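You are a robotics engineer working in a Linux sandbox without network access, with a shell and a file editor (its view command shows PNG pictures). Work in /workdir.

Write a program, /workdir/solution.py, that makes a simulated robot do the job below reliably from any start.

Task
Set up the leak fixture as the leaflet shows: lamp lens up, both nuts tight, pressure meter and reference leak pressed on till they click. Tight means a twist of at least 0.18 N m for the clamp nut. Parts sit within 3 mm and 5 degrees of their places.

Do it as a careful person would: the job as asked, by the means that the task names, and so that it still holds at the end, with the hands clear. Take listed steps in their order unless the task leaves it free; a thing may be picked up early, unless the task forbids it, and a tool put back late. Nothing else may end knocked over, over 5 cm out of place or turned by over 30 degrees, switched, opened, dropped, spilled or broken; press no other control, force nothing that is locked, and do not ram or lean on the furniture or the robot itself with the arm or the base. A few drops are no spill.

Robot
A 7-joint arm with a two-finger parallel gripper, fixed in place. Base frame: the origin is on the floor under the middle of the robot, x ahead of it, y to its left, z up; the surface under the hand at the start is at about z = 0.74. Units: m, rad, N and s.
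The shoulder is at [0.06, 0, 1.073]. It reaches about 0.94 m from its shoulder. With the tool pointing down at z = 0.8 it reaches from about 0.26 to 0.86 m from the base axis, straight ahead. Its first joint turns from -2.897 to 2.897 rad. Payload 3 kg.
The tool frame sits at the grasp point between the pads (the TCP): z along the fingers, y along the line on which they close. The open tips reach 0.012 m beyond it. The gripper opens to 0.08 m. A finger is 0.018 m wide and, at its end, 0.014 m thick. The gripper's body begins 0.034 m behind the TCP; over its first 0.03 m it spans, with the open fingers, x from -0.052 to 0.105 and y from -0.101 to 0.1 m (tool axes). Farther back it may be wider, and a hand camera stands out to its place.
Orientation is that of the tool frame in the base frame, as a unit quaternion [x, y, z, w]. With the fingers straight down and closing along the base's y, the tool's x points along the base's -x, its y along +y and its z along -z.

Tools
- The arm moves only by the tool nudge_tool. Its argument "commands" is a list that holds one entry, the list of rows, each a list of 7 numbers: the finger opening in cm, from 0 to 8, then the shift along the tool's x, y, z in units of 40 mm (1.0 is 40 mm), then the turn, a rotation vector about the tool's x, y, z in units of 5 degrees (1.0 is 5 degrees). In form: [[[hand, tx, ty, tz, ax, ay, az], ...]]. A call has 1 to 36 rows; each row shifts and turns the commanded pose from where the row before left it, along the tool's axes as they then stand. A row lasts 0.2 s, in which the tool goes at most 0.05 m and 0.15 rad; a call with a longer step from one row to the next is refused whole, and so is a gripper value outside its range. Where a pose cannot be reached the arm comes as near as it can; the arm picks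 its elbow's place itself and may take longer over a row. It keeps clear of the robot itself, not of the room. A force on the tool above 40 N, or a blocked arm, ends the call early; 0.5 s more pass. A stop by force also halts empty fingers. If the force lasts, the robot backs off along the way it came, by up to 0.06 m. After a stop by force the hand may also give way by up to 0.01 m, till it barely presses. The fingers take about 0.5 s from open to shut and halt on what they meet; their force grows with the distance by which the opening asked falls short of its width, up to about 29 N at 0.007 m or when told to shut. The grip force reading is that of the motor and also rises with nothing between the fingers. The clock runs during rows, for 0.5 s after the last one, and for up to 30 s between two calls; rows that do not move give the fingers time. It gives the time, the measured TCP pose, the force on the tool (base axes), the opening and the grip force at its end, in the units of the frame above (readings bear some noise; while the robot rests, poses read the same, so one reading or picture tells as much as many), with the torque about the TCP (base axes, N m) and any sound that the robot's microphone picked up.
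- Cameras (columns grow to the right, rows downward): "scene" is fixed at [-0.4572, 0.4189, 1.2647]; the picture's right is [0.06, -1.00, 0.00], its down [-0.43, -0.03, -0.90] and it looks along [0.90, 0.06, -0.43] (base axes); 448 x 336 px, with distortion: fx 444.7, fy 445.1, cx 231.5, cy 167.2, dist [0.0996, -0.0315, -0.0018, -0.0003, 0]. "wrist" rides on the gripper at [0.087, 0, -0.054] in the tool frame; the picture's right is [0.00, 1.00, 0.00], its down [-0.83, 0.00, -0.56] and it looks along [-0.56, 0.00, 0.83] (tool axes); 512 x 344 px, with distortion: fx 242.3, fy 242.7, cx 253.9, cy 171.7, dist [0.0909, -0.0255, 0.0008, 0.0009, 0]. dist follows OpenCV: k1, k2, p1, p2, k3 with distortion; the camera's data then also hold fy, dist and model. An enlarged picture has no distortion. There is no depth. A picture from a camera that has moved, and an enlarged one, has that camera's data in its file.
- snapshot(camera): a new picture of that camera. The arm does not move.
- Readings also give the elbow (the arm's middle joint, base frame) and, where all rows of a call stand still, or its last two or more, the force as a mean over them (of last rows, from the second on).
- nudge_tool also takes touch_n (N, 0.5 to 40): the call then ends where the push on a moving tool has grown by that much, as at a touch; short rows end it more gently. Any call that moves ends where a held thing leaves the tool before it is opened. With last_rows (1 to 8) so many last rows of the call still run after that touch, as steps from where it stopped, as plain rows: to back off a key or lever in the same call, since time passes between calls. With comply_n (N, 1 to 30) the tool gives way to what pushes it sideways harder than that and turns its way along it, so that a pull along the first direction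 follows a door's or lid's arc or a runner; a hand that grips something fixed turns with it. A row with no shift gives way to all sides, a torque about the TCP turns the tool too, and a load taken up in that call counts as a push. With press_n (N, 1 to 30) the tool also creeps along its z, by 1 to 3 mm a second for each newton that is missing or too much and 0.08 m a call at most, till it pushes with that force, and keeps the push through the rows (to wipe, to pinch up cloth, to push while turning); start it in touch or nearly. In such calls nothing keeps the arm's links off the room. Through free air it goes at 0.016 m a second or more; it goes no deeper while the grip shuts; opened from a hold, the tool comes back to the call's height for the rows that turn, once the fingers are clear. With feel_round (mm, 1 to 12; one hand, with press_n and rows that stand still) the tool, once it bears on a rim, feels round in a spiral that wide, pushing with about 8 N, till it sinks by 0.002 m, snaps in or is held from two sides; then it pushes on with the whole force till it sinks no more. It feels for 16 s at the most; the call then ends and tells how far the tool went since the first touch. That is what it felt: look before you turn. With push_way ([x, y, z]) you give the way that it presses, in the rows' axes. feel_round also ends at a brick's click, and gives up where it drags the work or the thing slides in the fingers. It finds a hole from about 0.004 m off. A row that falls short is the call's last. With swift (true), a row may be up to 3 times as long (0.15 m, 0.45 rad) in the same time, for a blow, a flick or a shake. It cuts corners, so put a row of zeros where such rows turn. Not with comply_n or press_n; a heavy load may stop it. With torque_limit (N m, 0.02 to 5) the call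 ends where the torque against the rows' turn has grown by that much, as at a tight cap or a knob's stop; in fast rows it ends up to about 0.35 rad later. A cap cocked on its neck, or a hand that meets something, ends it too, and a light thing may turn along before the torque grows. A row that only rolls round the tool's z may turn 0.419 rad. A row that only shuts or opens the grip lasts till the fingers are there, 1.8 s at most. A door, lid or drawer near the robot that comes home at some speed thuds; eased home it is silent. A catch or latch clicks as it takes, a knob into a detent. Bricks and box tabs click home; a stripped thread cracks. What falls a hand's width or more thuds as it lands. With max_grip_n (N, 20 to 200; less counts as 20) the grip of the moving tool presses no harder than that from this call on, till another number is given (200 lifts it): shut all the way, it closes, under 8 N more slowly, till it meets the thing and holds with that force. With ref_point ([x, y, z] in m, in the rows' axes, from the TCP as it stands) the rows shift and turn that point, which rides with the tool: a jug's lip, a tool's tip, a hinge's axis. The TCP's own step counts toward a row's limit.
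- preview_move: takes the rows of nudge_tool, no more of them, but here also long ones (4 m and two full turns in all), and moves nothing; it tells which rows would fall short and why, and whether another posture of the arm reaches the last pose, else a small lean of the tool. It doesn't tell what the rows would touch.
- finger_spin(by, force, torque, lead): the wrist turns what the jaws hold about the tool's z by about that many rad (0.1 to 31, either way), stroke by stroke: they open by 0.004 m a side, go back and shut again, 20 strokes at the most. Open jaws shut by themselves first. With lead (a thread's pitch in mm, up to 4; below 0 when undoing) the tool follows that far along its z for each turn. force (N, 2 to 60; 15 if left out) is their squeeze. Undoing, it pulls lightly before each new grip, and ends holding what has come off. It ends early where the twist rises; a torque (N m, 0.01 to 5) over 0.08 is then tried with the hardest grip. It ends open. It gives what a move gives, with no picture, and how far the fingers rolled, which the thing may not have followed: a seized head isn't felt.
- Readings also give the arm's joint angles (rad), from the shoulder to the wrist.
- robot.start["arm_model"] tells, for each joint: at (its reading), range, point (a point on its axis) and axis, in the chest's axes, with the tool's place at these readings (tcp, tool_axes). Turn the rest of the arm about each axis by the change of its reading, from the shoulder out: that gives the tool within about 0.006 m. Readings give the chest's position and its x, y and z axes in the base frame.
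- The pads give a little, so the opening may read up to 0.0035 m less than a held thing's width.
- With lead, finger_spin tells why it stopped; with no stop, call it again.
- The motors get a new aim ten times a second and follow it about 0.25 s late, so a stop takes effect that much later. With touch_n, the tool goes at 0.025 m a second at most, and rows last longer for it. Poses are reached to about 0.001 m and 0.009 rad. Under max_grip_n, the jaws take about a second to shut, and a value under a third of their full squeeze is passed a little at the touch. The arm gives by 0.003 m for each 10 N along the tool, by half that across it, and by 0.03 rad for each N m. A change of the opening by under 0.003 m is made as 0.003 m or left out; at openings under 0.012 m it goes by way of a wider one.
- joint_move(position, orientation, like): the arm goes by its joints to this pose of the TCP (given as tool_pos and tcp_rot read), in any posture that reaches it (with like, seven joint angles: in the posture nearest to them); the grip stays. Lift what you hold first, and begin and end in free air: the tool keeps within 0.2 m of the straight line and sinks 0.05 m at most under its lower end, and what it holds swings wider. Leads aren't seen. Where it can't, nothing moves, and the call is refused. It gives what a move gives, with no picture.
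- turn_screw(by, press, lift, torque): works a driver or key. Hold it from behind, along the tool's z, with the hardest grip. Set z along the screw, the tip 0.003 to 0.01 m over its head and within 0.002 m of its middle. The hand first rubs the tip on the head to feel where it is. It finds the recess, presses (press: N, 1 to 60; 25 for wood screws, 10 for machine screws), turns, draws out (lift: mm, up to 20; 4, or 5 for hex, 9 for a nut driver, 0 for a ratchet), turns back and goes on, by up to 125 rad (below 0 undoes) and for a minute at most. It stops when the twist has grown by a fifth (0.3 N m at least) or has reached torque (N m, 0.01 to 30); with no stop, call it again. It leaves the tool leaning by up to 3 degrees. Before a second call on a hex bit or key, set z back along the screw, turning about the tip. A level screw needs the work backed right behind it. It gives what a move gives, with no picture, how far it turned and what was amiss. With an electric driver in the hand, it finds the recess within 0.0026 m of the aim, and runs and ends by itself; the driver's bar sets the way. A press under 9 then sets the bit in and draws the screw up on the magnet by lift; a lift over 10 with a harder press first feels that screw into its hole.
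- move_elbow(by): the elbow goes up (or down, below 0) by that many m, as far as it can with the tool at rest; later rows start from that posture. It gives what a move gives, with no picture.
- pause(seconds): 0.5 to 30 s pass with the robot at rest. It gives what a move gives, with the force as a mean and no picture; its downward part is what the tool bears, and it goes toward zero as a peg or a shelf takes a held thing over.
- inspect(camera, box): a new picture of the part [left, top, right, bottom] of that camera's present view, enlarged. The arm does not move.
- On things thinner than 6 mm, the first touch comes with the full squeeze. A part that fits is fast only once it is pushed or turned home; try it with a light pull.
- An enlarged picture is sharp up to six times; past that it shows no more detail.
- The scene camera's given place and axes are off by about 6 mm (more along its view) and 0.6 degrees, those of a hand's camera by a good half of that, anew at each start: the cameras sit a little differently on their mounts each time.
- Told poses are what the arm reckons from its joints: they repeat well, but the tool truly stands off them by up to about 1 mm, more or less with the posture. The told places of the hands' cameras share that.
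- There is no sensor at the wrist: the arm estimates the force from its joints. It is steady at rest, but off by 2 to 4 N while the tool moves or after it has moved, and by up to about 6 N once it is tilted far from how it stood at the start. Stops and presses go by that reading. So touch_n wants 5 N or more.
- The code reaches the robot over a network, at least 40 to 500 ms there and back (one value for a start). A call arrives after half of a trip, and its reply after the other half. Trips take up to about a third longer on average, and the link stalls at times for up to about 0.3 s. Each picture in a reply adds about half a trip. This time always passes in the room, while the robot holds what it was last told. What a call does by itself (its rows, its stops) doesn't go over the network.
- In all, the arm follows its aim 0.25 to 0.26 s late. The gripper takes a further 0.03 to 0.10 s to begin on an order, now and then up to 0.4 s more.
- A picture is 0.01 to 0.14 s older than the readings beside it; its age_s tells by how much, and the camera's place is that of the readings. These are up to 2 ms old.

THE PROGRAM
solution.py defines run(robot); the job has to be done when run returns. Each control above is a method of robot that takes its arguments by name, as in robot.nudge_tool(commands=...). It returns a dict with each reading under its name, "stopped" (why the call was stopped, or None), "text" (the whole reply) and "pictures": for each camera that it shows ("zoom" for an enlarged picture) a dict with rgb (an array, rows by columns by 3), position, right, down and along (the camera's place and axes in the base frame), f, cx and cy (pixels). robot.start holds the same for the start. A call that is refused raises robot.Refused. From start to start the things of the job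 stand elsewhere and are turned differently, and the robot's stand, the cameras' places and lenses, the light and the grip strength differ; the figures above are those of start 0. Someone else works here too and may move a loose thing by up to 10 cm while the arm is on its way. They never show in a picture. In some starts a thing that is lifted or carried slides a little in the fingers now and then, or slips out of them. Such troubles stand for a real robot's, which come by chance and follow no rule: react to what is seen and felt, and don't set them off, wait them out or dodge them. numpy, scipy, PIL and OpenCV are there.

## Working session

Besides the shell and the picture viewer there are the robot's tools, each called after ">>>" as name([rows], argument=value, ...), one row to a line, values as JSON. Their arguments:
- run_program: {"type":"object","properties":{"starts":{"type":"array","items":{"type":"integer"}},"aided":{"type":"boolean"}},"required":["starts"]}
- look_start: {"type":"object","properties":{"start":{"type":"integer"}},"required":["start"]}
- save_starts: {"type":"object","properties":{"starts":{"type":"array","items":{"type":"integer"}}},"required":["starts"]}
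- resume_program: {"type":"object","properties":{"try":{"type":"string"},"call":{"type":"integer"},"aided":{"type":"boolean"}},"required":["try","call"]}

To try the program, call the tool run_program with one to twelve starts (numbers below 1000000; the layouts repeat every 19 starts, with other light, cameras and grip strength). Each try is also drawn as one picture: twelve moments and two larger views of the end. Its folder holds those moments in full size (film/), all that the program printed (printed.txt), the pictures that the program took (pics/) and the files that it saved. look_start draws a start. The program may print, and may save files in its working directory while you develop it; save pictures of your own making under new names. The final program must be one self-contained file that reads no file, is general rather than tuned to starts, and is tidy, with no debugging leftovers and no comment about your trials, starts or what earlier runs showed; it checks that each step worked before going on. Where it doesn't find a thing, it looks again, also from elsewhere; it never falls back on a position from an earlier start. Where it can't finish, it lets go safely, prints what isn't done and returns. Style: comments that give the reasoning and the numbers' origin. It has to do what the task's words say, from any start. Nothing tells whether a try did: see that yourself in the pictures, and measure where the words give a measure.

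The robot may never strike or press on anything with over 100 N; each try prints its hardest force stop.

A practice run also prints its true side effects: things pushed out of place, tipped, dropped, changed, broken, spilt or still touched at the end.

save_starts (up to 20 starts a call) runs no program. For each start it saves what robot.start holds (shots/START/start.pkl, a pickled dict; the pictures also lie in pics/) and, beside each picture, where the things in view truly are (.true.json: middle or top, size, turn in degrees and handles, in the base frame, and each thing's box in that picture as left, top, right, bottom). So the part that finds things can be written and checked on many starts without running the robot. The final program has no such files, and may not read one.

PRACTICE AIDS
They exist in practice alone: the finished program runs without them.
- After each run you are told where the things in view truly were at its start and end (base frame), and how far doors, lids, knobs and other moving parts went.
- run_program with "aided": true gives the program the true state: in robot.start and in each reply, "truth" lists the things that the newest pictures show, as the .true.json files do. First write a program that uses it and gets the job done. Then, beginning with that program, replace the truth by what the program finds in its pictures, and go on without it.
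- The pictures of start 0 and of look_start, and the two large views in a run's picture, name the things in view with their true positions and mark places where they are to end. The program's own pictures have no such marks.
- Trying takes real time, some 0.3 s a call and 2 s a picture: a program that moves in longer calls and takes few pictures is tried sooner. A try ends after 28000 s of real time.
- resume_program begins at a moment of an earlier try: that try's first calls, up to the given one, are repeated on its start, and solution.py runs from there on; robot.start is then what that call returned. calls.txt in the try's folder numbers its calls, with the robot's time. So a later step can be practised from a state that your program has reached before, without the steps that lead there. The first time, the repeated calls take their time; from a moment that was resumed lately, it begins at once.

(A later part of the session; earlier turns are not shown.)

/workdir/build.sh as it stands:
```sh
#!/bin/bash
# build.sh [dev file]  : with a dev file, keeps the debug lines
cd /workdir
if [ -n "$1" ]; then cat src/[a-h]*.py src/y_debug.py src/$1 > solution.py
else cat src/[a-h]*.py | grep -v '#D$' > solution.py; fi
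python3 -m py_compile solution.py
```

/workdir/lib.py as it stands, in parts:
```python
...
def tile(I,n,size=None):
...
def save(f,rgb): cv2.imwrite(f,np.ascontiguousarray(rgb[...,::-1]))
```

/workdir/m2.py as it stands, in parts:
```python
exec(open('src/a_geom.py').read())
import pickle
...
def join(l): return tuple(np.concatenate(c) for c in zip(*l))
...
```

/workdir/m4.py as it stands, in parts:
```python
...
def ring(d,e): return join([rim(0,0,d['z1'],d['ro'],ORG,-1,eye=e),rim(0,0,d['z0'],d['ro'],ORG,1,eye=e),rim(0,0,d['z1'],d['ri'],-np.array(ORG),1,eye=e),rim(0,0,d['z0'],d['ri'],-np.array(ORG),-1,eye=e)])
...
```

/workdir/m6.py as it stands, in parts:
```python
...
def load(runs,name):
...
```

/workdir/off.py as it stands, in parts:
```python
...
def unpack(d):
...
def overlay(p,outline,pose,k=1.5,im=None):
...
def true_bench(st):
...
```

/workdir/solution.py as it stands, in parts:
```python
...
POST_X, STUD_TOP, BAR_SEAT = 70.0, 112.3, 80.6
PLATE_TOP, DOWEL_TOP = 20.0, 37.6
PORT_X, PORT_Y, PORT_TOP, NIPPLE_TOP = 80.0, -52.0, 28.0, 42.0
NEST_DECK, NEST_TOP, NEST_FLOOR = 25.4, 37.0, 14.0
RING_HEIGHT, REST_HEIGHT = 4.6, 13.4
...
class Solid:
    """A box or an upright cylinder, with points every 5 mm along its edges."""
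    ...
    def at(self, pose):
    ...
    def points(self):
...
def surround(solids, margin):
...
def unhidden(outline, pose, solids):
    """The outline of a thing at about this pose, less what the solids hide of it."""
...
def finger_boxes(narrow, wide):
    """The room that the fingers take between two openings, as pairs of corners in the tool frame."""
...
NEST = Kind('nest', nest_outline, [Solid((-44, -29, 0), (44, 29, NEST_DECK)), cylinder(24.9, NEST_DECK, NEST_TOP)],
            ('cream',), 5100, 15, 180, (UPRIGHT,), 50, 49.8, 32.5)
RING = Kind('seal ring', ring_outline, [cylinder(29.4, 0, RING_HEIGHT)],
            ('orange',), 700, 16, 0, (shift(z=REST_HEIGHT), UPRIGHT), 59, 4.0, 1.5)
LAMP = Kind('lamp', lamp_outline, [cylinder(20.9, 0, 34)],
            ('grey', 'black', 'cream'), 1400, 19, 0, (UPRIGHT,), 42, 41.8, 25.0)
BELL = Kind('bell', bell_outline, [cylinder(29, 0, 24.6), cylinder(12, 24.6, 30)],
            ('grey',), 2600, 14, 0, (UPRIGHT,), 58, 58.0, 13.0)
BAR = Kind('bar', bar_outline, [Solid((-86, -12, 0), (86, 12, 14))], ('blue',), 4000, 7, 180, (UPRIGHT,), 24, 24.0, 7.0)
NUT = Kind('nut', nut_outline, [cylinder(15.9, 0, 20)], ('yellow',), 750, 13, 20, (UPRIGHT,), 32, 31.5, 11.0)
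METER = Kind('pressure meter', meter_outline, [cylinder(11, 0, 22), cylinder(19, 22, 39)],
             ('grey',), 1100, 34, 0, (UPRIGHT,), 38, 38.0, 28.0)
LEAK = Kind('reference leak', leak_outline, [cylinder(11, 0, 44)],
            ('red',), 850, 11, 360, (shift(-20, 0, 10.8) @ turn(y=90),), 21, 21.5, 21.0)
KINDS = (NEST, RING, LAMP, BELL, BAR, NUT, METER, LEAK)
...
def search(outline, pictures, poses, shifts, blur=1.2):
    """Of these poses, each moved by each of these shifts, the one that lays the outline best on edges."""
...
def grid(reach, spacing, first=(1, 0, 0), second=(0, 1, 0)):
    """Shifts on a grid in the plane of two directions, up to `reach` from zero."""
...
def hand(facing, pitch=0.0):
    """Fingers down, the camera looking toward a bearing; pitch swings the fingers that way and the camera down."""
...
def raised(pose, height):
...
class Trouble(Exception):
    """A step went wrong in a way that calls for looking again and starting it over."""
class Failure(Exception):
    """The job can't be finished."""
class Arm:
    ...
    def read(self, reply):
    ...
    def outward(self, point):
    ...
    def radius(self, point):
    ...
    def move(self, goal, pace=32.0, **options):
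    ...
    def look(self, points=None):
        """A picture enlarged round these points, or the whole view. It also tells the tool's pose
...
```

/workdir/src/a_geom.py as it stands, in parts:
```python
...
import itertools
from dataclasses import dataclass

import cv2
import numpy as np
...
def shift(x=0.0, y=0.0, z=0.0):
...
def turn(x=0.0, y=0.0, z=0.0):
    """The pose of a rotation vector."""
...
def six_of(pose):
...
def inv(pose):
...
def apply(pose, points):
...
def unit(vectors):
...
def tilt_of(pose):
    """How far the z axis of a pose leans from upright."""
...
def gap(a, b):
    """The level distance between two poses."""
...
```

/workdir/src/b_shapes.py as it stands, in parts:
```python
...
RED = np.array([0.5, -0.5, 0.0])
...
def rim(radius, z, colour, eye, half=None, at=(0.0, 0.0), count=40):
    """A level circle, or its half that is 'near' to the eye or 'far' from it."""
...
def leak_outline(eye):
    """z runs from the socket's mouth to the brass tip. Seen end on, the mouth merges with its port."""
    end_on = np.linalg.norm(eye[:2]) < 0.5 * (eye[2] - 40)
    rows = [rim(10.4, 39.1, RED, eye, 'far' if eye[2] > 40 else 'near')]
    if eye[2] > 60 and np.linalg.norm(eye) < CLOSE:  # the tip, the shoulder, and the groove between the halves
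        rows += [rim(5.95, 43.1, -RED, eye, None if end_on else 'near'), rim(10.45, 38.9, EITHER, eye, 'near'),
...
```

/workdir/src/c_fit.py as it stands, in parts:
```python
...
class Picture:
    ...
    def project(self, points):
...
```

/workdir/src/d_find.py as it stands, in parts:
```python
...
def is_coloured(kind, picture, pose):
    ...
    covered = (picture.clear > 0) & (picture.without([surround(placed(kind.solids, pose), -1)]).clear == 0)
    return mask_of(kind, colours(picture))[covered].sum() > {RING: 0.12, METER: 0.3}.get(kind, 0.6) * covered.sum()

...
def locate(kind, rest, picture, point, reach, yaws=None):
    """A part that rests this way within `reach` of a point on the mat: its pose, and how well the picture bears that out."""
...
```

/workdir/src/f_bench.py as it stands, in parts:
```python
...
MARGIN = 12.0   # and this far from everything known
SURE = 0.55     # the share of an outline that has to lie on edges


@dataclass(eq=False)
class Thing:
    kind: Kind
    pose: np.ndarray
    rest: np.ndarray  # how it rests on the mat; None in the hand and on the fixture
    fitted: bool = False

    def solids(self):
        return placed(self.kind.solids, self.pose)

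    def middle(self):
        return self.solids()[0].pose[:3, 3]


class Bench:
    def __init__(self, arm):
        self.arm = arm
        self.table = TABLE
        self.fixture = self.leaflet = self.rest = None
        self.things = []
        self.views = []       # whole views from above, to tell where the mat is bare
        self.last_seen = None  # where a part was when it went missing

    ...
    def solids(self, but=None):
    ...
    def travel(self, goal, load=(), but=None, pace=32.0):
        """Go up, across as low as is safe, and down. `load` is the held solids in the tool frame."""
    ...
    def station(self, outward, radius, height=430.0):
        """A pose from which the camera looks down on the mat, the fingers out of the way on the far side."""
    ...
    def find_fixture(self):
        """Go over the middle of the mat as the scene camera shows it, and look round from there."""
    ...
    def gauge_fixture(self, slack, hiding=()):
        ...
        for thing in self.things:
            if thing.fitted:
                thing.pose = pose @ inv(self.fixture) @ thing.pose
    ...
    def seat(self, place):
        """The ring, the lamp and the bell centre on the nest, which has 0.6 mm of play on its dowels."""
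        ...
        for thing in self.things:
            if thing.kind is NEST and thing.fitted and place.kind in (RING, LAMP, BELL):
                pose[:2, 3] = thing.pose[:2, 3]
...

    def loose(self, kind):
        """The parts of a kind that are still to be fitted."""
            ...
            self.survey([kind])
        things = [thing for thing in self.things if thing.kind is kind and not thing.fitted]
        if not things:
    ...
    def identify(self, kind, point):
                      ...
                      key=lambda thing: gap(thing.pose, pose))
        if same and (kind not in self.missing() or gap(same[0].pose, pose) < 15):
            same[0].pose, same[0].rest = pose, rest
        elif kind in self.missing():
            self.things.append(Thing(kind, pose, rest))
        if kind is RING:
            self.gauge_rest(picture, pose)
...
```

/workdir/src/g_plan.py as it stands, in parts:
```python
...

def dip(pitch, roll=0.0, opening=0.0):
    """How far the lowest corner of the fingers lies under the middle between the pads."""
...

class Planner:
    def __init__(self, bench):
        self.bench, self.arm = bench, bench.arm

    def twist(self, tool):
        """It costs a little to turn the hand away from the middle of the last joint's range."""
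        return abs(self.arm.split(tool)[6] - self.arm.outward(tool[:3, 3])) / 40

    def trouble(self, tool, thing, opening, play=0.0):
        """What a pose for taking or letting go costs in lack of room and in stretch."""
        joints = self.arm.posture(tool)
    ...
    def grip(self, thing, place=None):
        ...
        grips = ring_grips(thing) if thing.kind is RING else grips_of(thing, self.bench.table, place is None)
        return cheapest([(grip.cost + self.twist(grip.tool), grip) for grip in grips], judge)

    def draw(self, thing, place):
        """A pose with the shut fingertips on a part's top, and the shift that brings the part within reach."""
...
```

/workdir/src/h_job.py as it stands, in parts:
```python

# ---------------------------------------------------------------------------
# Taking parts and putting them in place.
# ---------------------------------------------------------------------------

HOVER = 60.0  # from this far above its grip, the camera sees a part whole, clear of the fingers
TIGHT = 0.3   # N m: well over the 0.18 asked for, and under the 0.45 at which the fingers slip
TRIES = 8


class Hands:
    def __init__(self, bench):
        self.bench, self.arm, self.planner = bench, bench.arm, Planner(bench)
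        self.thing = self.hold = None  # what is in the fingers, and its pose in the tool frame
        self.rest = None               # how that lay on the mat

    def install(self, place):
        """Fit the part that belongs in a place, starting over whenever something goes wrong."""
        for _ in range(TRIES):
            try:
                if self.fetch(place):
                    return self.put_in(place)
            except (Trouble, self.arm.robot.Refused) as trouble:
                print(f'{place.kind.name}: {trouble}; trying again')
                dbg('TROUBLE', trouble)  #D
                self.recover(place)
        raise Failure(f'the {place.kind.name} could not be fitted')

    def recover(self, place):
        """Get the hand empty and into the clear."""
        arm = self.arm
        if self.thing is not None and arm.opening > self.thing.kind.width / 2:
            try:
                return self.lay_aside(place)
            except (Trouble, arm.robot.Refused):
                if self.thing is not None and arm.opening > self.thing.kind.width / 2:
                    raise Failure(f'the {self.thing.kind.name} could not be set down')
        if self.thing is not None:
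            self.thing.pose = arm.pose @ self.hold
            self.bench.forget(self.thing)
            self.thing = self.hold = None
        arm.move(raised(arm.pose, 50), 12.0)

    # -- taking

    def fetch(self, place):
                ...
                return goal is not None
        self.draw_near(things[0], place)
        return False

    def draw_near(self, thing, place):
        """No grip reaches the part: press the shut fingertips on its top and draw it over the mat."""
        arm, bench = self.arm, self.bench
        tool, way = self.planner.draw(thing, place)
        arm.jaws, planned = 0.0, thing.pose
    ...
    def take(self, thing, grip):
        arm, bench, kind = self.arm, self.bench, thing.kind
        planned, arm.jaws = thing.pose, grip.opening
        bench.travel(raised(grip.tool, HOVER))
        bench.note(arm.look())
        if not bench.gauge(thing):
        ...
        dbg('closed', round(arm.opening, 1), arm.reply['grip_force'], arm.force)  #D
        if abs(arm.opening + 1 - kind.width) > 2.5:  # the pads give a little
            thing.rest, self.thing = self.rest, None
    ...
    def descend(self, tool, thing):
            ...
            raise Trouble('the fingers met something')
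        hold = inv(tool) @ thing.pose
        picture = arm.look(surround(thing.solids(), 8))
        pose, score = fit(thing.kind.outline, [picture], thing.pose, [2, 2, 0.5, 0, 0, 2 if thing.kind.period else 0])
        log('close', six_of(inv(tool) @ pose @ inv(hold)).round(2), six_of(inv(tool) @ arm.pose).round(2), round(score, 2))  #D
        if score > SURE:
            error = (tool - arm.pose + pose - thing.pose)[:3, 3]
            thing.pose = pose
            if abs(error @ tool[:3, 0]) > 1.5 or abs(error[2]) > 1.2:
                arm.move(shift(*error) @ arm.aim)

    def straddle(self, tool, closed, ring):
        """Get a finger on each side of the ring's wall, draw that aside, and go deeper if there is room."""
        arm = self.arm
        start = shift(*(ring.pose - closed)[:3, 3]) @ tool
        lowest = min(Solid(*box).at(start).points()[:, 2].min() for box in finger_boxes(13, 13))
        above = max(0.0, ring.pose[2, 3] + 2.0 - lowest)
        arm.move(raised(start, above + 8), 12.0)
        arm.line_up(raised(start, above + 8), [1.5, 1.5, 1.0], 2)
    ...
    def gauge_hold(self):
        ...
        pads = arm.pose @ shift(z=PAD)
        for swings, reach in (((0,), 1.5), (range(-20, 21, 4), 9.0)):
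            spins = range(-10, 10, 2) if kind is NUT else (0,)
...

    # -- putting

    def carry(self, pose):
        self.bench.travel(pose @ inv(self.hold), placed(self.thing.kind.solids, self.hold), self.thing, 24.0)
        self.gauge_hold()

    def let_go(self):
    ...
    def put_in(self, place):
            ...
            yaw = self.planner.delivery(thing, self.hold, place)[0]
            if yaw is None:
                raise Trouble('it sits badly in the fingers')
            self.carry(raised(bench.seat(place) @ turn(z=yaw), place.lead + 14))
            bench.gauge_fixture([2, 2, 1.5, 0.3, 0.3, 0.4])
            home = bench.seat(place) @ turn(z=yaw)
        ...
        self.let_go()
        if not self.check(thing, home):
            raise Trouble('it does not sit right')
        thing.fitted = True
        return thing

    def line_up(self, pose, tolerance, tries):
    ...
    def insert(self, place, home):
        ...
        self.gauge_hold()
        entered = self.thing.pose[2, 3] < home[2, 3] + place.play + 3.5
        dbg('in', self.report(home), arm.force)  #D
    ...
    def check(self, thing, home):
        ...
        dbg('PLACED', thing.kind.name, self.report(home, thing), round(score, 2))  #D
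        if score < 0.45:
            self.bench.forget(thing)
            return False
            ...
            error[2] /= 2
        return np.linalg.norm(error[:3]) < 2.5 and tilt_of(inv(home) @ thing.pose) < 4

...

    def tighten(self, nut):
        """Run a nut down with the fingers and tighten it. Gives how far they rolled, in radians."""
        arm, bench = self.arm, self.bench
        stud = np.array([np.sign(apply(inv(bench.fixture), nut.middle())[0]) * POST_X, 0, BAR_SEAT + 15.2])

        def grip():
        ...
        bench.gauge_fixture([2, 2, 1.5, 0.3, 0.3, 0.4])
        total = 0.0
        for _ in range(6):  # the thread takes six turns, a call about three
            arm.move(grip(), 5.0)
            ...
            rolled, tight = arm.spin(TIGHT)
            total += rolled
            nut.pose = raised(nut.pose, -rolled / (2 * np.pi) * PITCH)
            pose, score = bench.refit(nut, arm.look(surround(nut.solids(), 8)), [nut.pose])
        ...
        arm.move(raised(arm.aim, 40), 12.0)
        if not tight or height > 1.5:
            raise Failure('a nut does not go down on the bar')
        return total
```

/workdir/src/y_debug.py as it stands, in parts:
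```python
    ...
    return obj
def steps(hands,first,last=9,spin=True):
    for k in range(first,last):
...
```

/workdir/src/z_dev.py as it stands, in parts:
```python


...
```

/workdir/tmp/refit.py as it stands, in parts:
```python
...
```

```bash
cd /workdir && cp -r src src_old2 && python3 - <<'E'
import re
def sub(path,old,new,count=1):
    s=open(path).read()
    assert s.count(old)>=1,(path,old)
    open(path,'w').write(s.replace(old,new,count))

sub('src/a_geom.py','from dataclasses import dataclass\n','from dataclasses import dataclass\nfrom functools import partial\n')
sub('src/d_find.py','{RING: 0.12, METER: 0.3}.get(kind, 0.6)','{RING: 0.12, METER: 0.3, LEAK: 0.3}.get(kind, 0.5)')

# planner
s=open('src/g_plan.py').read()
a=s.index('@dataclass(eq=False)\nclass Place');b=s.index('@dataclass(eq=False)\nclass Grip')
s=s[:a]+'''@dataclass(eq=False)
class Place:
    name: str
    kind: Kind
    seat: np.ndarray   # in the fixture's frame
    lead: float        # this far above that, the part first meets its guides
    play: float = 0.0  # the fingers may stop short by this much, for it slides home by itself


NUT_PLACES = (Place('nut on the blue side', NUT, shift(x=-POST_X, z=STUD_TOP - 9), 9.0),  # where the thread begins
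              Place('nut on the red side', NUT, shift(x=POST_X, z=STUD_TOP - 9), 9.0))
PLACES = (Place('nest', NEST, shift(z=PLATE_TOP), DOWEL_TOP - PLATE_TOP),
          Place('seal ring', RING, shift(z=PLATE_TOP + NEST_DECK), NEST_TOP - NEST_DECK, 12.0),
          Place('lamp', LAMP, shift(z=PLATE_TOP + NEST_FLOOR), NEST_TOP - NEST_FLOOR, 10.0),
          Place('bell', BELL, shift(z=PLATE_TOP + NEST_DECK + RING_HEIGHT), 19.0),
          Place('bar', BAR, shift(z=BAR_SEAT), STUD_TOP - BAR_SEAT),
          *NUT_PLACES,
          Place('pressure meter', METER, shift(-PORT_X, PORT_Y, PORT_TOP), NIPPLE_TOP - PORT_TOP),
          Place('reference leak', LEAK, shift(PORT_X, PORT_Y, PORT_TOP), NIPPLE_TOP - PORT_TOP))


'''+s[b:]
a=s.index('def dip(');b=s.index('class Planner')
s=s[:a]+'''def dip(pitch):
    """How far the lowest corner of the fingers lies under the middle between the pads."""
    return 5 * np.cos(np.radians(pitch)) + 9 * np.sin(np.radians(abs(pitch)))


def ring_grips(ring):
    """One finger inside the wall and one outside: deep, with the wall drawn over free air, or just by the tips.
    Over free air the outer finger may also go lower than the inner one, which gives more reach."""
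    for facing, side, pitch in itertools.product(range(0, 360, 15), (1, -1), PITCHES[:5]):
        wall = shift(*27.0 * side * hand(facing)[:3, 1])
        for height, roll, drag, cost in ((RING.waist, 0, DRAG, 0), (RING.waist, 12, DRAG, 8), (dip(pitch) + 0.6, 0, 0, 30)):
            tool = ring.pose @ wall @ shift(z=height) @ hand(facing, pitch) @ turn(x=side * roll) @ shift(z=-PAD)
            yield Grip(shift(*drag * unit((tool - ring.pose)[:3, 3] * [1, 1, 0])) @ tool, inv(tool) @ ring.pose, 13.0,
                       (side, pitch, roll, drag), cost + abs(pitch) / 3)


def grips_of(thing, table, awry):
    """The ways to take a part. With `awry`, also those in which the jaws turn it as they shut."""
    kind, quarters = thing.kind, round(tilt_of(thing.pose) / 90)
    frame = thing.pose @ shift(z=kind.waist) @ turn(y=-90 * quarters)
    floor = max(table, surround(thing.solids(), 0)[:, 2].min() + NEST_DECK * (kind is NEST and quarters == 0))
    is_oblong = kind is BAR or quarters == 1
    most = (45 if kind is LEAK else 30) * (awry and is_oblong)
    for facing, pitch, skew in itertools.product((0, 180) if is_oblong else range(0, 360, 10), PITCHES,
                                                 range(-most, most + 1, 15)):
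        opening = kind.width / np.cos(np.radians(skew)) + 18 * np.tan(np.radians(abs(skew))) + SPARE
        middle = raised(frame, max(0.0, floor + 1.7 + dip(pitch) - frame[2, 3]))
        attitude = hand(facing, pitch) @ shift(z=-PAD)
        if opening <= 80:
            yield Grip(middle @ turn(z=skew) @ attitude, inv(middle @ attitude) @ thing.pose, opening,
                       (pitch, facing % 180 if kind is NEST else facing * is_oblong), abs(pitch) / 3 + abs(skew) / 2, skew)


'''+s[b:]
s=s.replace('''        self.bench, self.arm = bench, bench.arm

    def twist''','''        self.bench, self.arm = bench, bench.arm
        self.tried = []  # the poses of earlier grips: one that has to be made again has not served

    def staleness(self, tool):
        changes = [six_of(inv(other) @ tool) for other in self.tried]
        return 15 * sum(np.linalg.norm(change[:3]) < 10 and np.linalg.norm(change[3:]) < 12 for change in changes)

    def twist''')
s=s.replace("cheapest([(grip.cost + self.twist(grip.tool), grip) for grip in grips], judge)","cheapest([(grip.cost + self.twist(grip.tool) + self.staleness(grip.tool), grip) for grip in grips], judge)")
s=s.replace("def draw(self, thing, place):","def draw(self, thing):")
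open('src/g_plan.py','w').write(s)

# bench
sub('src/f_bench.py','''    fitted: bool = False
''','''    place: object = None  # once it has been fitted
''')
s=open('src/f_bench.py').read()
s=s.replace("if thing.fitted:","if thing.place:").replace("and thing.fitted and","and thing.place and").replace("not thing.fitted","not thing.place")
s=s.replace('''        if same and (kind not in self.missing() or gap(same[0].pose, pose) < 15):
            same[0].pose, same[0].rest = pose, rest
        elif kind in self.missing():
            self.things.append(Thing(kind, pose, rest))
        if kind is RING:''','''        if same and (gap(same[0].pose, pose) < 15 or kind not in self.missing() and score > CERTAIN):
            same[0].pose, same[0].rest = pose, rest
        elif kind in self.missing():
            self.things.append(Thing(kind, pose, rest))
        if kind is RING:''')
s=s.replace('''SURE = 0.55     # the share of an outline that has to lie on edges
''','''SURE = 0.55     # the share of an outline that has to lie on edges ...
CERTAIN = 0.78  # ... and the share that only the right thing, in the right pose, comes up to
''')
s=s.replace('''    def loose(self, kind):''','''    def explore(self):
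        if self.fixture is None:
            self.find_fixture()
        self.survey(KINDS)
        return True

    def loose(self, kind):''')
open('src/f_bench.py','w').write(s)

# hands
s=open('src/h_job.py').read()
a=s.index('    def install(');b=s.index('    # -- taking')
s=s[:a]+'''    def install(self, place):
        """Fit the part that belongs in a place. False if it only had to be laid ready for that."""
        return self.fetch(place) and self.put_in(place)

    def is_holding(self):
        return self.thing is not None and self.arm.opening > self.thing.kind.width / 2

    def recover(self, place):
        """Get the hand empty and into the clear."""
        if self.is_holding():
            return self.lay_aside(place)
        if self.thing is not None:
            self.thing.pose = self.arm.pose @ self.hold
            self.bench.forget(self.thing)
            self.thing = self.hold = None
        self.arm.move(raised(self.arm.pose, 50), 12.0)

    def withdraw(self):
        """End with an empty hand, well above the work. What is still held is lowered till it rests."""
        arm, bench = self.arm, self.bench
        if self.is_holding():
            arm.move(raised(arm.pose, bench.table - arm.pose[2, 3]), 4.0, touch_n=6)
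            self.let_go()
        arm.move(raised(arm.pose, 50), 12.0)
        arm.jaws = 80.0
        bench.travel(bench.station(arm.outward(arm.pose[:3, 3]), 420))

'''+s[b:]
s=s.replace("self.draw_near(things[0], place)","self.draw_near(things[0])").replace("def draw_near(self, thing, place):","def draw_near(self, thing):").replace("self.planner.draw(thing, place)","self.planner.draw(thing)")
s=s.replace('''        planned, arm.jaws = thing.pose, grip.opening
''','''        planned, arm.jaws = thing.pose, grip.opening
        self.planner.tried.append(grip.tool)
''')
s=s.replace("if abs(arm.opening + 1 - kind.width) > 2.5:  # the pads give a little","if abs(arm.opening + 0.7 - kind.width) > min(3.0, kind.width / 2):  # the pads give a little")
a=s.index("        hold = inv(tool) @ thing.pose\n        picture");b=s.index('    def straddle')
s=s[:a]+'''        picture = arm.look(surround(thing.solids(), 8))
        outline = unhidden(thing.kind.outline, thing.pose, self.bench.solids(but=thing))
        pose, score = fit(outline, [picture], thing.pose, [2, 2, 0.5, 0, 0, 2 if thing.kind.period else 0])
        log('close', (pose - thing.pose)[:3, 3].round(2), six_of(inv(tool) @ arm.pose).round(2), round(score, 2))  #D
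        if score > SURE:
            error = (tool - arm.pose + pose - thing.pose)[:3, 3]
            thing.pose = pose
            if abs(error @ tool[:3, 0]) > 1.5 or abs(error[2]) > 1.2:
                arm.move(shift(*error) @ arm.aim)
        elif score < SURE / 2:
            raise Trouble('it is not between the fingers')

'''+s[b:]
s=s.replace('''        lowest = min(Solid(*box).at(start).points()[:, 2].min() for box in finger_boxes(13, 13))
        above = max(0.0, ring.pose[2, 3] + 2.0 - lowest)
''','''        inner = min((Solid(*box).at(start) for box in finger_boxes(13, 13)[::2]), key=lambda tip: gap(tip.pose, ring.pose))
        above = max(0.0, ring.pose[2, 3] + 1.5 - inner.points()[:, 2].min()) * (gap(start, tool) > 1)
''')
a=s.index("        for swings, reach in");b=s.index('    # -- putting')
s=s[:a]+'''        best = SURE
        for swings, reach in (((0,), 1.5), (range(-20, 21, 4), 9.0)):
            spins = range(-10, 10, 2) if kind is NUT else (0,)
            poses = [pads @ turn(y=swing) @ inv(pads) @ guess @ turn(z=spin) for swing in swings for spin in spins]
            pose = search(kind.outline, [picture], poses, grid(reach, reach / 9, pads[:3, 0], pads[:3, 2]), reach / 12)
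            about = shift(*pose[:3, 3]) @ turn(*six_of(pads)[3:]) if kind is RING else pads
            pose, score = fit(kind.outline, [picture], pose, [2, 2, 2, 2, 3, 2 if kind.period else 0], 3.0, about)
            log('hold', (inv(arm.pose) @ pose)[:3, 3].round(2), six_of(inv(pads) @ pose @ inv(guess) @ pads).round(2), round(score, 2), round(arm.opening, 1))  #D
            if score > best:
                best, self.thing.pose, self.hold = score, pose, inv(arm.pose) @ pose
            if best > CERTAIN:
                break
        dbg('hold', round(best, 2), six_of(inv(pads) @ self.thing.pose @ inv(guess) @ pads).round(1)) if best < CERTAIN or np.abs(six_of(inv(pads) @ self.thing.pose @ inv(guess) @ pads)).max() > 2.5 else 0  #D
        return best > SURE

'''+s[b:]
s=s.replace('''self.thing, 24.0)
        self.gauge_hold()
''','''self.thing, 24.0)
        return self.gauge_hold()
''')
s=s.replace('''            if yaw is None:
                raise Trouble('it sits badly in the fingers')
            self.carry(raised(bench.seat(place) @ turn(z=yaw), place.lead + 14))
''','''            if yaw is None or not self.carry(raised(bench.seat(place) @ turn(z=yaw), place.lead + 14)):
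                raise Trouble('it sits badly in the fingers')
''')
s=s.replace('''        if not self.check(thing, home):
            raise Trouble('it does not sit right')
        thing.fitted = True
        return thing
''','''        if not self.check(thing, bench.fixture @ place.seat @ turn(z=yaw)):
            raise Trouble('it does not sit right')
        thing.place = place
        return True
''')
s=s.replace("entered = self.thing.pose[2, 3] < home[2, 3] + place.play + 3.5","entered = self.thing.pose[2, 3] < home[2, 3] + (place.lead / 2 if clicks else place.play + 3.5)")
s=s.replace('''        if score < 0.45:
            self.bench.forget(thing)''','''        if score < SURE and thing.kind in (METER, LEAK):  # its click has told
            thing.pose = home
        elif score < 0.45:
            self.bench.forget(thing)''')
s=s.replace("return np.linalg.norm(error[:3]) < 2.5 and","return np.linalg.norm(error[:3]) < 2.4 and")
s=s.replace('''    def tighten(self, nut):
        """Run a nut down with the fingers and tighten it. Gives how far they rolled, in radians."""
        arm, bench = self.arm, self.bench
        stud = np.array([np.sign(apply(inv(bench.fixture), nut.middle())[0]) * POST_X, 0, BAR_SEAT + 15.2])
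''','''    def tighten(self, place):
        """Run a nut down with the fingers and tighten it. True if it then bears on the bar."""
        arm, bench = self.arm, self.bench
        nut = next(thing for thing in bench.things if thing.place is place)
        stud = np.r_[place.seat[:2, 3], BAR_SEAT + 15.2]
''')
s=s.replace("        total = 0.0\n","").replace("            total += rolled\n","")
s=s.replace('''        if not tight or height > 1.5:
            raise Failure('a nut does not go down on the bar')
        return total
''','''        return tight and height < 1.5
''')
s=s.replace("TRIES = 8\n","")
open('src/h_job.py','w').write(s)

open('src/h_run.py','w').write('''

# ---------------------------------------------------------------------------
# The job.
# ---------------------------------------------------------------------------

TRIES = 10


def steps_of(hands):
    """The leaflet's steps in their order: a name, the place it concerns, and a function that tells if it worked."""
    steps = [('find the base plate and the parts', None, hands.bench.explore)]
    for place in PLACES:
        steps.append((f'fit the {place.name}', place, partial(hands.install, place)))
        if place is NUT_PLACES[-1]:  # the second nut settles the bar, so the first is gone over again
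            steps += [(f'{verb} the {nut.name}', nut, partial(hands.tighten, nut))
                      for verb, nut in zip(('tighten', 'tighten', 'retighten'), NUT_PLACES * 2)]
    return steps


def persist(hands, name, place, action):
    """Do a step, starting it over whenever something goes wrong."""
    troubled = False
    for _ in range(TRIES):
        try:
            if troubled:
                hands.recover(place)
            troubled = False
            if action():
                return
        except (Trouble, hands.arm.robot.Refused) as trouble:
            print(f'{name}: {trouble}')
            dbg('TROUBLE', trouble)  #D
            troubled = True
    raise Failure(f'{TRIES} tries came to nothing')


def run(robot):
    hands = Hands(Bench(Arm(robot)))
    steps = steps_of(hands)
    try:
        while steps:
            persist(hands, *steps[0])
            steps.pop(0)
        print('The fixture is set up.')
    except Failure as failure:
        print(f'Stopped: {failure}. Not done: {"; ".join(name for name, _, _ in steps)}.')
    for _ in range(3):
        try:
            return hands.withdraw()
        except (Trouble, robot.Refused) as trouble:
            print(f'withdraw: {trouble}')
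''')
s=open('src/y_debug.py').read()
a=s.index('def steps(')
s=s[:a]+'''_persist=persist
SPIN=True
def persist(hands,name,place,action):
    names=[s[0] for s in steps_of(hands)]
    if 'tighten' in name and not SPIN: return
    checkpoint(str(names.index(name)),hands)
    _persist(hands,name,place,action)
def steps(hands,first,last=99):
    try:
        for s in steps_of(hands)[first:last]: persist(hands,*s)
    except Failure as f: print('FAILURE',f)
_run=run
'''
open('src/y_debug.py','w').write(s)
open('src/z_dev.py','w').write('''

SPIN=False
def run(robot):
    try: _run(Counter(robot))
    finally: dump()
''')
E
./build.sh z_dev.py && python3 -m pyflakes solution.py 2>/dev/null | head; cat > tmp/plans.py <<'E'
exec(open('/workdir/off.py').read())
import time
for st in range(19):
    b=true_bench(st);P=Planner(b);o=[]
    for place in PLACES[:2]:
        t=[t for t in b.things if t.kind is place.kind and not t.place][0]
        g,c=P.grip(t,place)
        if g is None: g,c=P.grip(t);o.append('ASIDE')
        o.append(f'{t.kind.name} r{b.arm.radius(t.middle()):.0f} {g and g.family} {c:.0f}')
        t.pose=b.fixture@place.seat;t.place=place;t.rest=None
    print(st,o)
E
time python3 tmp/plans.py
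```

```text
0 ['nest r649 (0, 40) 2', 'seal ring r768 (-1, 0, 0, 12.0) 9']
1 ['nest r648 (0, 140) 2', 'seal ring r579 (1, 0, 0, 12.0) 9']
2 ['nest r831 (15, 160) 16', 'seal ring r772 (-1, 0, 0, 12.0) 10']
3 ['nest r676 (0, 140) 2', 'seal ring r553 (1, 0, 0, 12.0) 9']
4 ['nest r672 (0, 40) 3', 'seal ring r559 (1, 0, 0, 12.0) 9']
5 ['nest r803 (15, 20) 17', 'seal ring r558 (1, 0, 0, 12.0) 10']
6 ['nest r648 (0, 140) 2', 'seal ring r796 (-1, 0, 0, 12.0) 9']
7 ['ASIDE', 'nest r864 (25, 90) 13', 'seal ring r578 (1, 0, 0, 12.0) 9']
8 ['nest r605 (0, 40) 2', 'seal ring r736 (-1, 0, 0, 12.0) 10']
9 ['nest r663 (0, 140) 1', 'seal ring r793 (-1, 0, 0, 12.0) 15']
10 ['nest r786 (0, 40) 5', 'seal ring r757 (-1, 0, 0, 12.0) 10']
11 ['nest r521 (0, 140) 1', 'seal ring r713 (-1, 0, 0, 12.0) 9']
12 ['nest r539 (0, 140) 2', 'seal ring r861 (-1, 15, 12, 12.0) 30']
13 ['nest r499 (0, 40) 1', 'seal ring r645 (1, 0, 0, 12.0) 9']
14 ['nest r661 (0, 40) 1', 'seal ring r719 (1, 0, 0, 12.0) 9']
15 ['nest r766 (0, 40) 1', 'seal ring r815 (-1, 0, 0, 12.0) 13']
16 ['nest r682 (0, 40) 1', 'seal ring r733 (1, 0, 0, 12.0) 9']
17 ['nest r666 (0, 40) 1', 'seal ring r802 (-1, 0, 0, 12.0) 10']
18 ['nest r722 (0, 40) 2', 'seal ring r786 (1, 0, 0, 12.0) 10']
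real	1m17.925s
user	1m17.682s
sys	0m0.314s
```

```bash
cd /workdir && cat > tmp/t.py <<'E'
exec(open('/workdir/off.py').read())
ring=Thing(RING,np.eye(4),None)
for g in ring_grips(ring):
    if g.family in((-1,15,12,12.),(1,0,12,12.)):
        start=inv(g.hold)
        for box in finger_boxes(13,13)[::2]:
            s=Solid(*box).at(start);print(g.family,gap(s.pose,ring.pose).round(1),s.points()[:,2].min().round(1))
        if g.family[0]==-1: break
Fs=pickle.load(open('/workdir/runs/032_start7/log.pkl','rb'))['fits']
for r,i in(('032_start7',17),('032_start0',22),('032_start18',17)):
    f=pickle.load(open(f'/workdir/runs/{r}/log.pkl','rb'))['fits'][i];p=unpack(f['p'])
    P,s=locate(LEAK,LEAK.rests[0],p,np.r_[apply(f['pose'],[0,0,20])[:2],740],18.);print(s,P[:3,3],f['pose'][:3,3])
E
python3 tmp/t.py
```

```text
(1, 0, 12, 12.0) 41.6 -6.8
(1, 0, 12, 12.0) 14.7 -1.1
(-1, 15, 12, 12.0) 14.8 -3.3
(-1, 15, 12, 12.0) 41.6 -8.8
0.7631578947368421 [572.78191782 168.17591718 750.65944135] [572.19784046 168.23965394 751.25514312]
0.8026315789473685 [582.75016532 317.41642598 751.76007405] [582.80891611 317.44725531 751.6386874 ]
1.0 [687.01006967 179.98463751 752.73150346] [687.44299562 179.30202881 751.31580364]
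```

```bash
cd /workdir && cat > tmp/t.py <<'E'
exec(open('/workdir/off.py').read())
ims=[]
for r,i in(('032_start7',17),('032_start0',22),('032_start18',17)):
    f=pickle.load(open(f'/workdir/runs/{r}/log.pkl','rb'))['fits'][i];p=unpack(f['p'])
    P,s=locate(LEAK,LEAK.rests[0],p,np.r_[apply(f['pose'],[0,0,20])[:2],740],18.)
    c=p.project(apply(P,[0,0,20]));im=overlay(p,leak_outline,P,4);x,y=(4*c-250).astype(int).clip(0);ims.append(im[y:y+500,x:x+500])
save('/workdir/tmp/a.png',tile(ims,3))
E
python3 tmp/t.py
```

```text
(no output)
```

View /workdir/tmp/a.png

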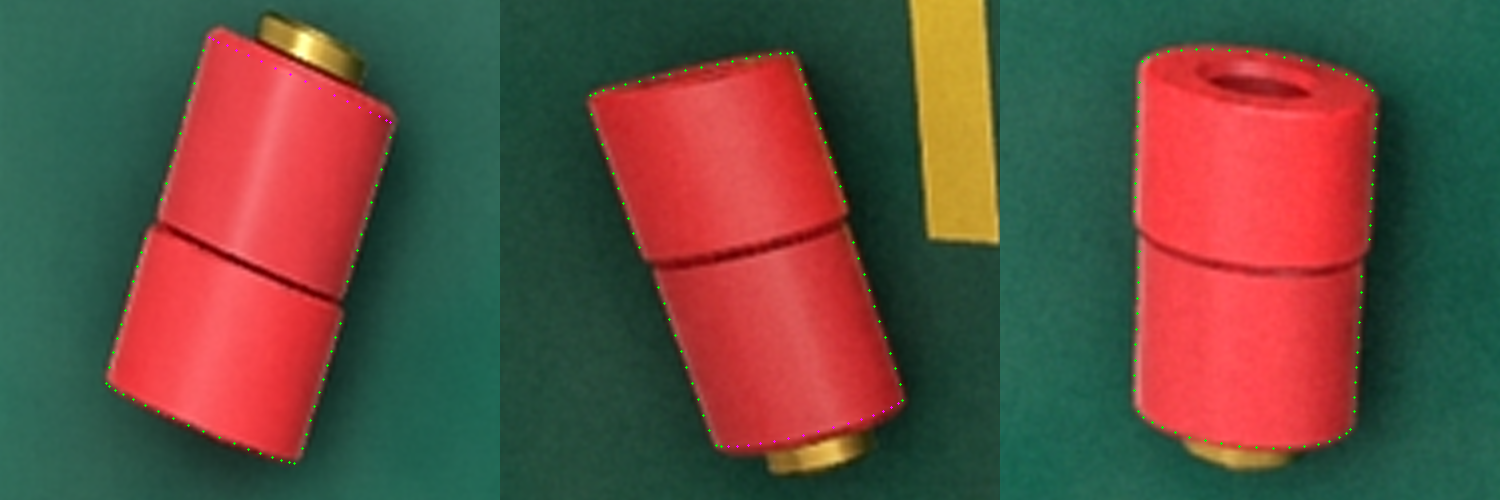

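```bash
cd /workdir && python3 - <<'E'
s=open('src/b_shapes.py').read()
s=s.replace('''    end_on = np.linalg.norm(eye[:2]) < 0.5 * (eye[2] - 40)
    rows = [rim(10.4, 39.1, RED, eye, 'far' if eye[2] > 40 else 'near')]
''','''    steepness = (eye[2] - 40) / np.linalg.norm(eye[:2])
    end_on = steepness > 2
    shoulder = (10.4, 39.1) if abs(steepness) > 1 else (9.5, 40.0)  # the two edges of a chamfer
    rows = [rim(*shoulder, RED, eye, 'far' if steepness > 0 else 'near')]
''')
open('src/b_shapes.py','w').write(s)
E
python3 tmp/t.py; python3 tmp/refit.py leak 032_start7 032_start0; ./build.sh z_dev.py
```

```text
032_start7 17:0.97>1.00 d0.1 t90.0 | 122:0.97>0.92 d0.5 t90.0 | 123:0.87>0.78 d1.0 t90.0 | 124:1.00>0.99 d3.0 t91.3 | 125:0.61>0.96 d2.1 t2.0 | 128:0.62>0.96 d2.9 t2.0 | 130:0.66>0.96 d1.8 t1.9 | 132:0.57>0.97 d1.4 t1.6 | 134:0.92>0.96 d2.0 t0.3 | 135:0.89>0.95 d0.8 t0.4
032_start0 22:0.92>0.96 d0.5 t90.0 | 103:1.00>0.97 d0.5 t90.0 | 104:1.00>1.00 d0.3 t90.0 | 105:1.00>1.00 d0.7 t90.9 | 106:0.97>1.00 d1.0 t90.1 | 107:1.00>0.97 d0.5 t90.0 | 108:0.95>0.92 d0.4 t90.0 | 109:0.80>0.89 d1.1 t90.0 | 110:0.93>0.98 d2.3 t91.1 | 111:0.70>0.99 d3.7 t0.6 | 113:0.63>0.99 d3.0 t1.2 | 115:0.83>1.00 d4.8 t0.6 | 117:0.63>1.00 d1.8 t5.5 | 118:0.58>0.63 d1.1 t14.9 | 119:0.67>0.98 d2.8 t5.1 | 121:0.70>1.00 d5.6 t3.6 | 122:0.63>1.00 d5.8 t81.7 | 124:0.92>0.93 d0.6 t90.0 | 131:0.96>0.97 d0.5 t90.0 | 132:0.84>0.87 d1.0 t90.0 | 133:0.83>1.00 d2.1 t91.3 | 134:0.80>0.98 d3.1 t0.3 | 136:0.77>0.98 d1.9 t0.6 | 137:0.74>0.95 d0.4 t0.3 | 138:0.79>0.95 d0.7 t0.3
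```

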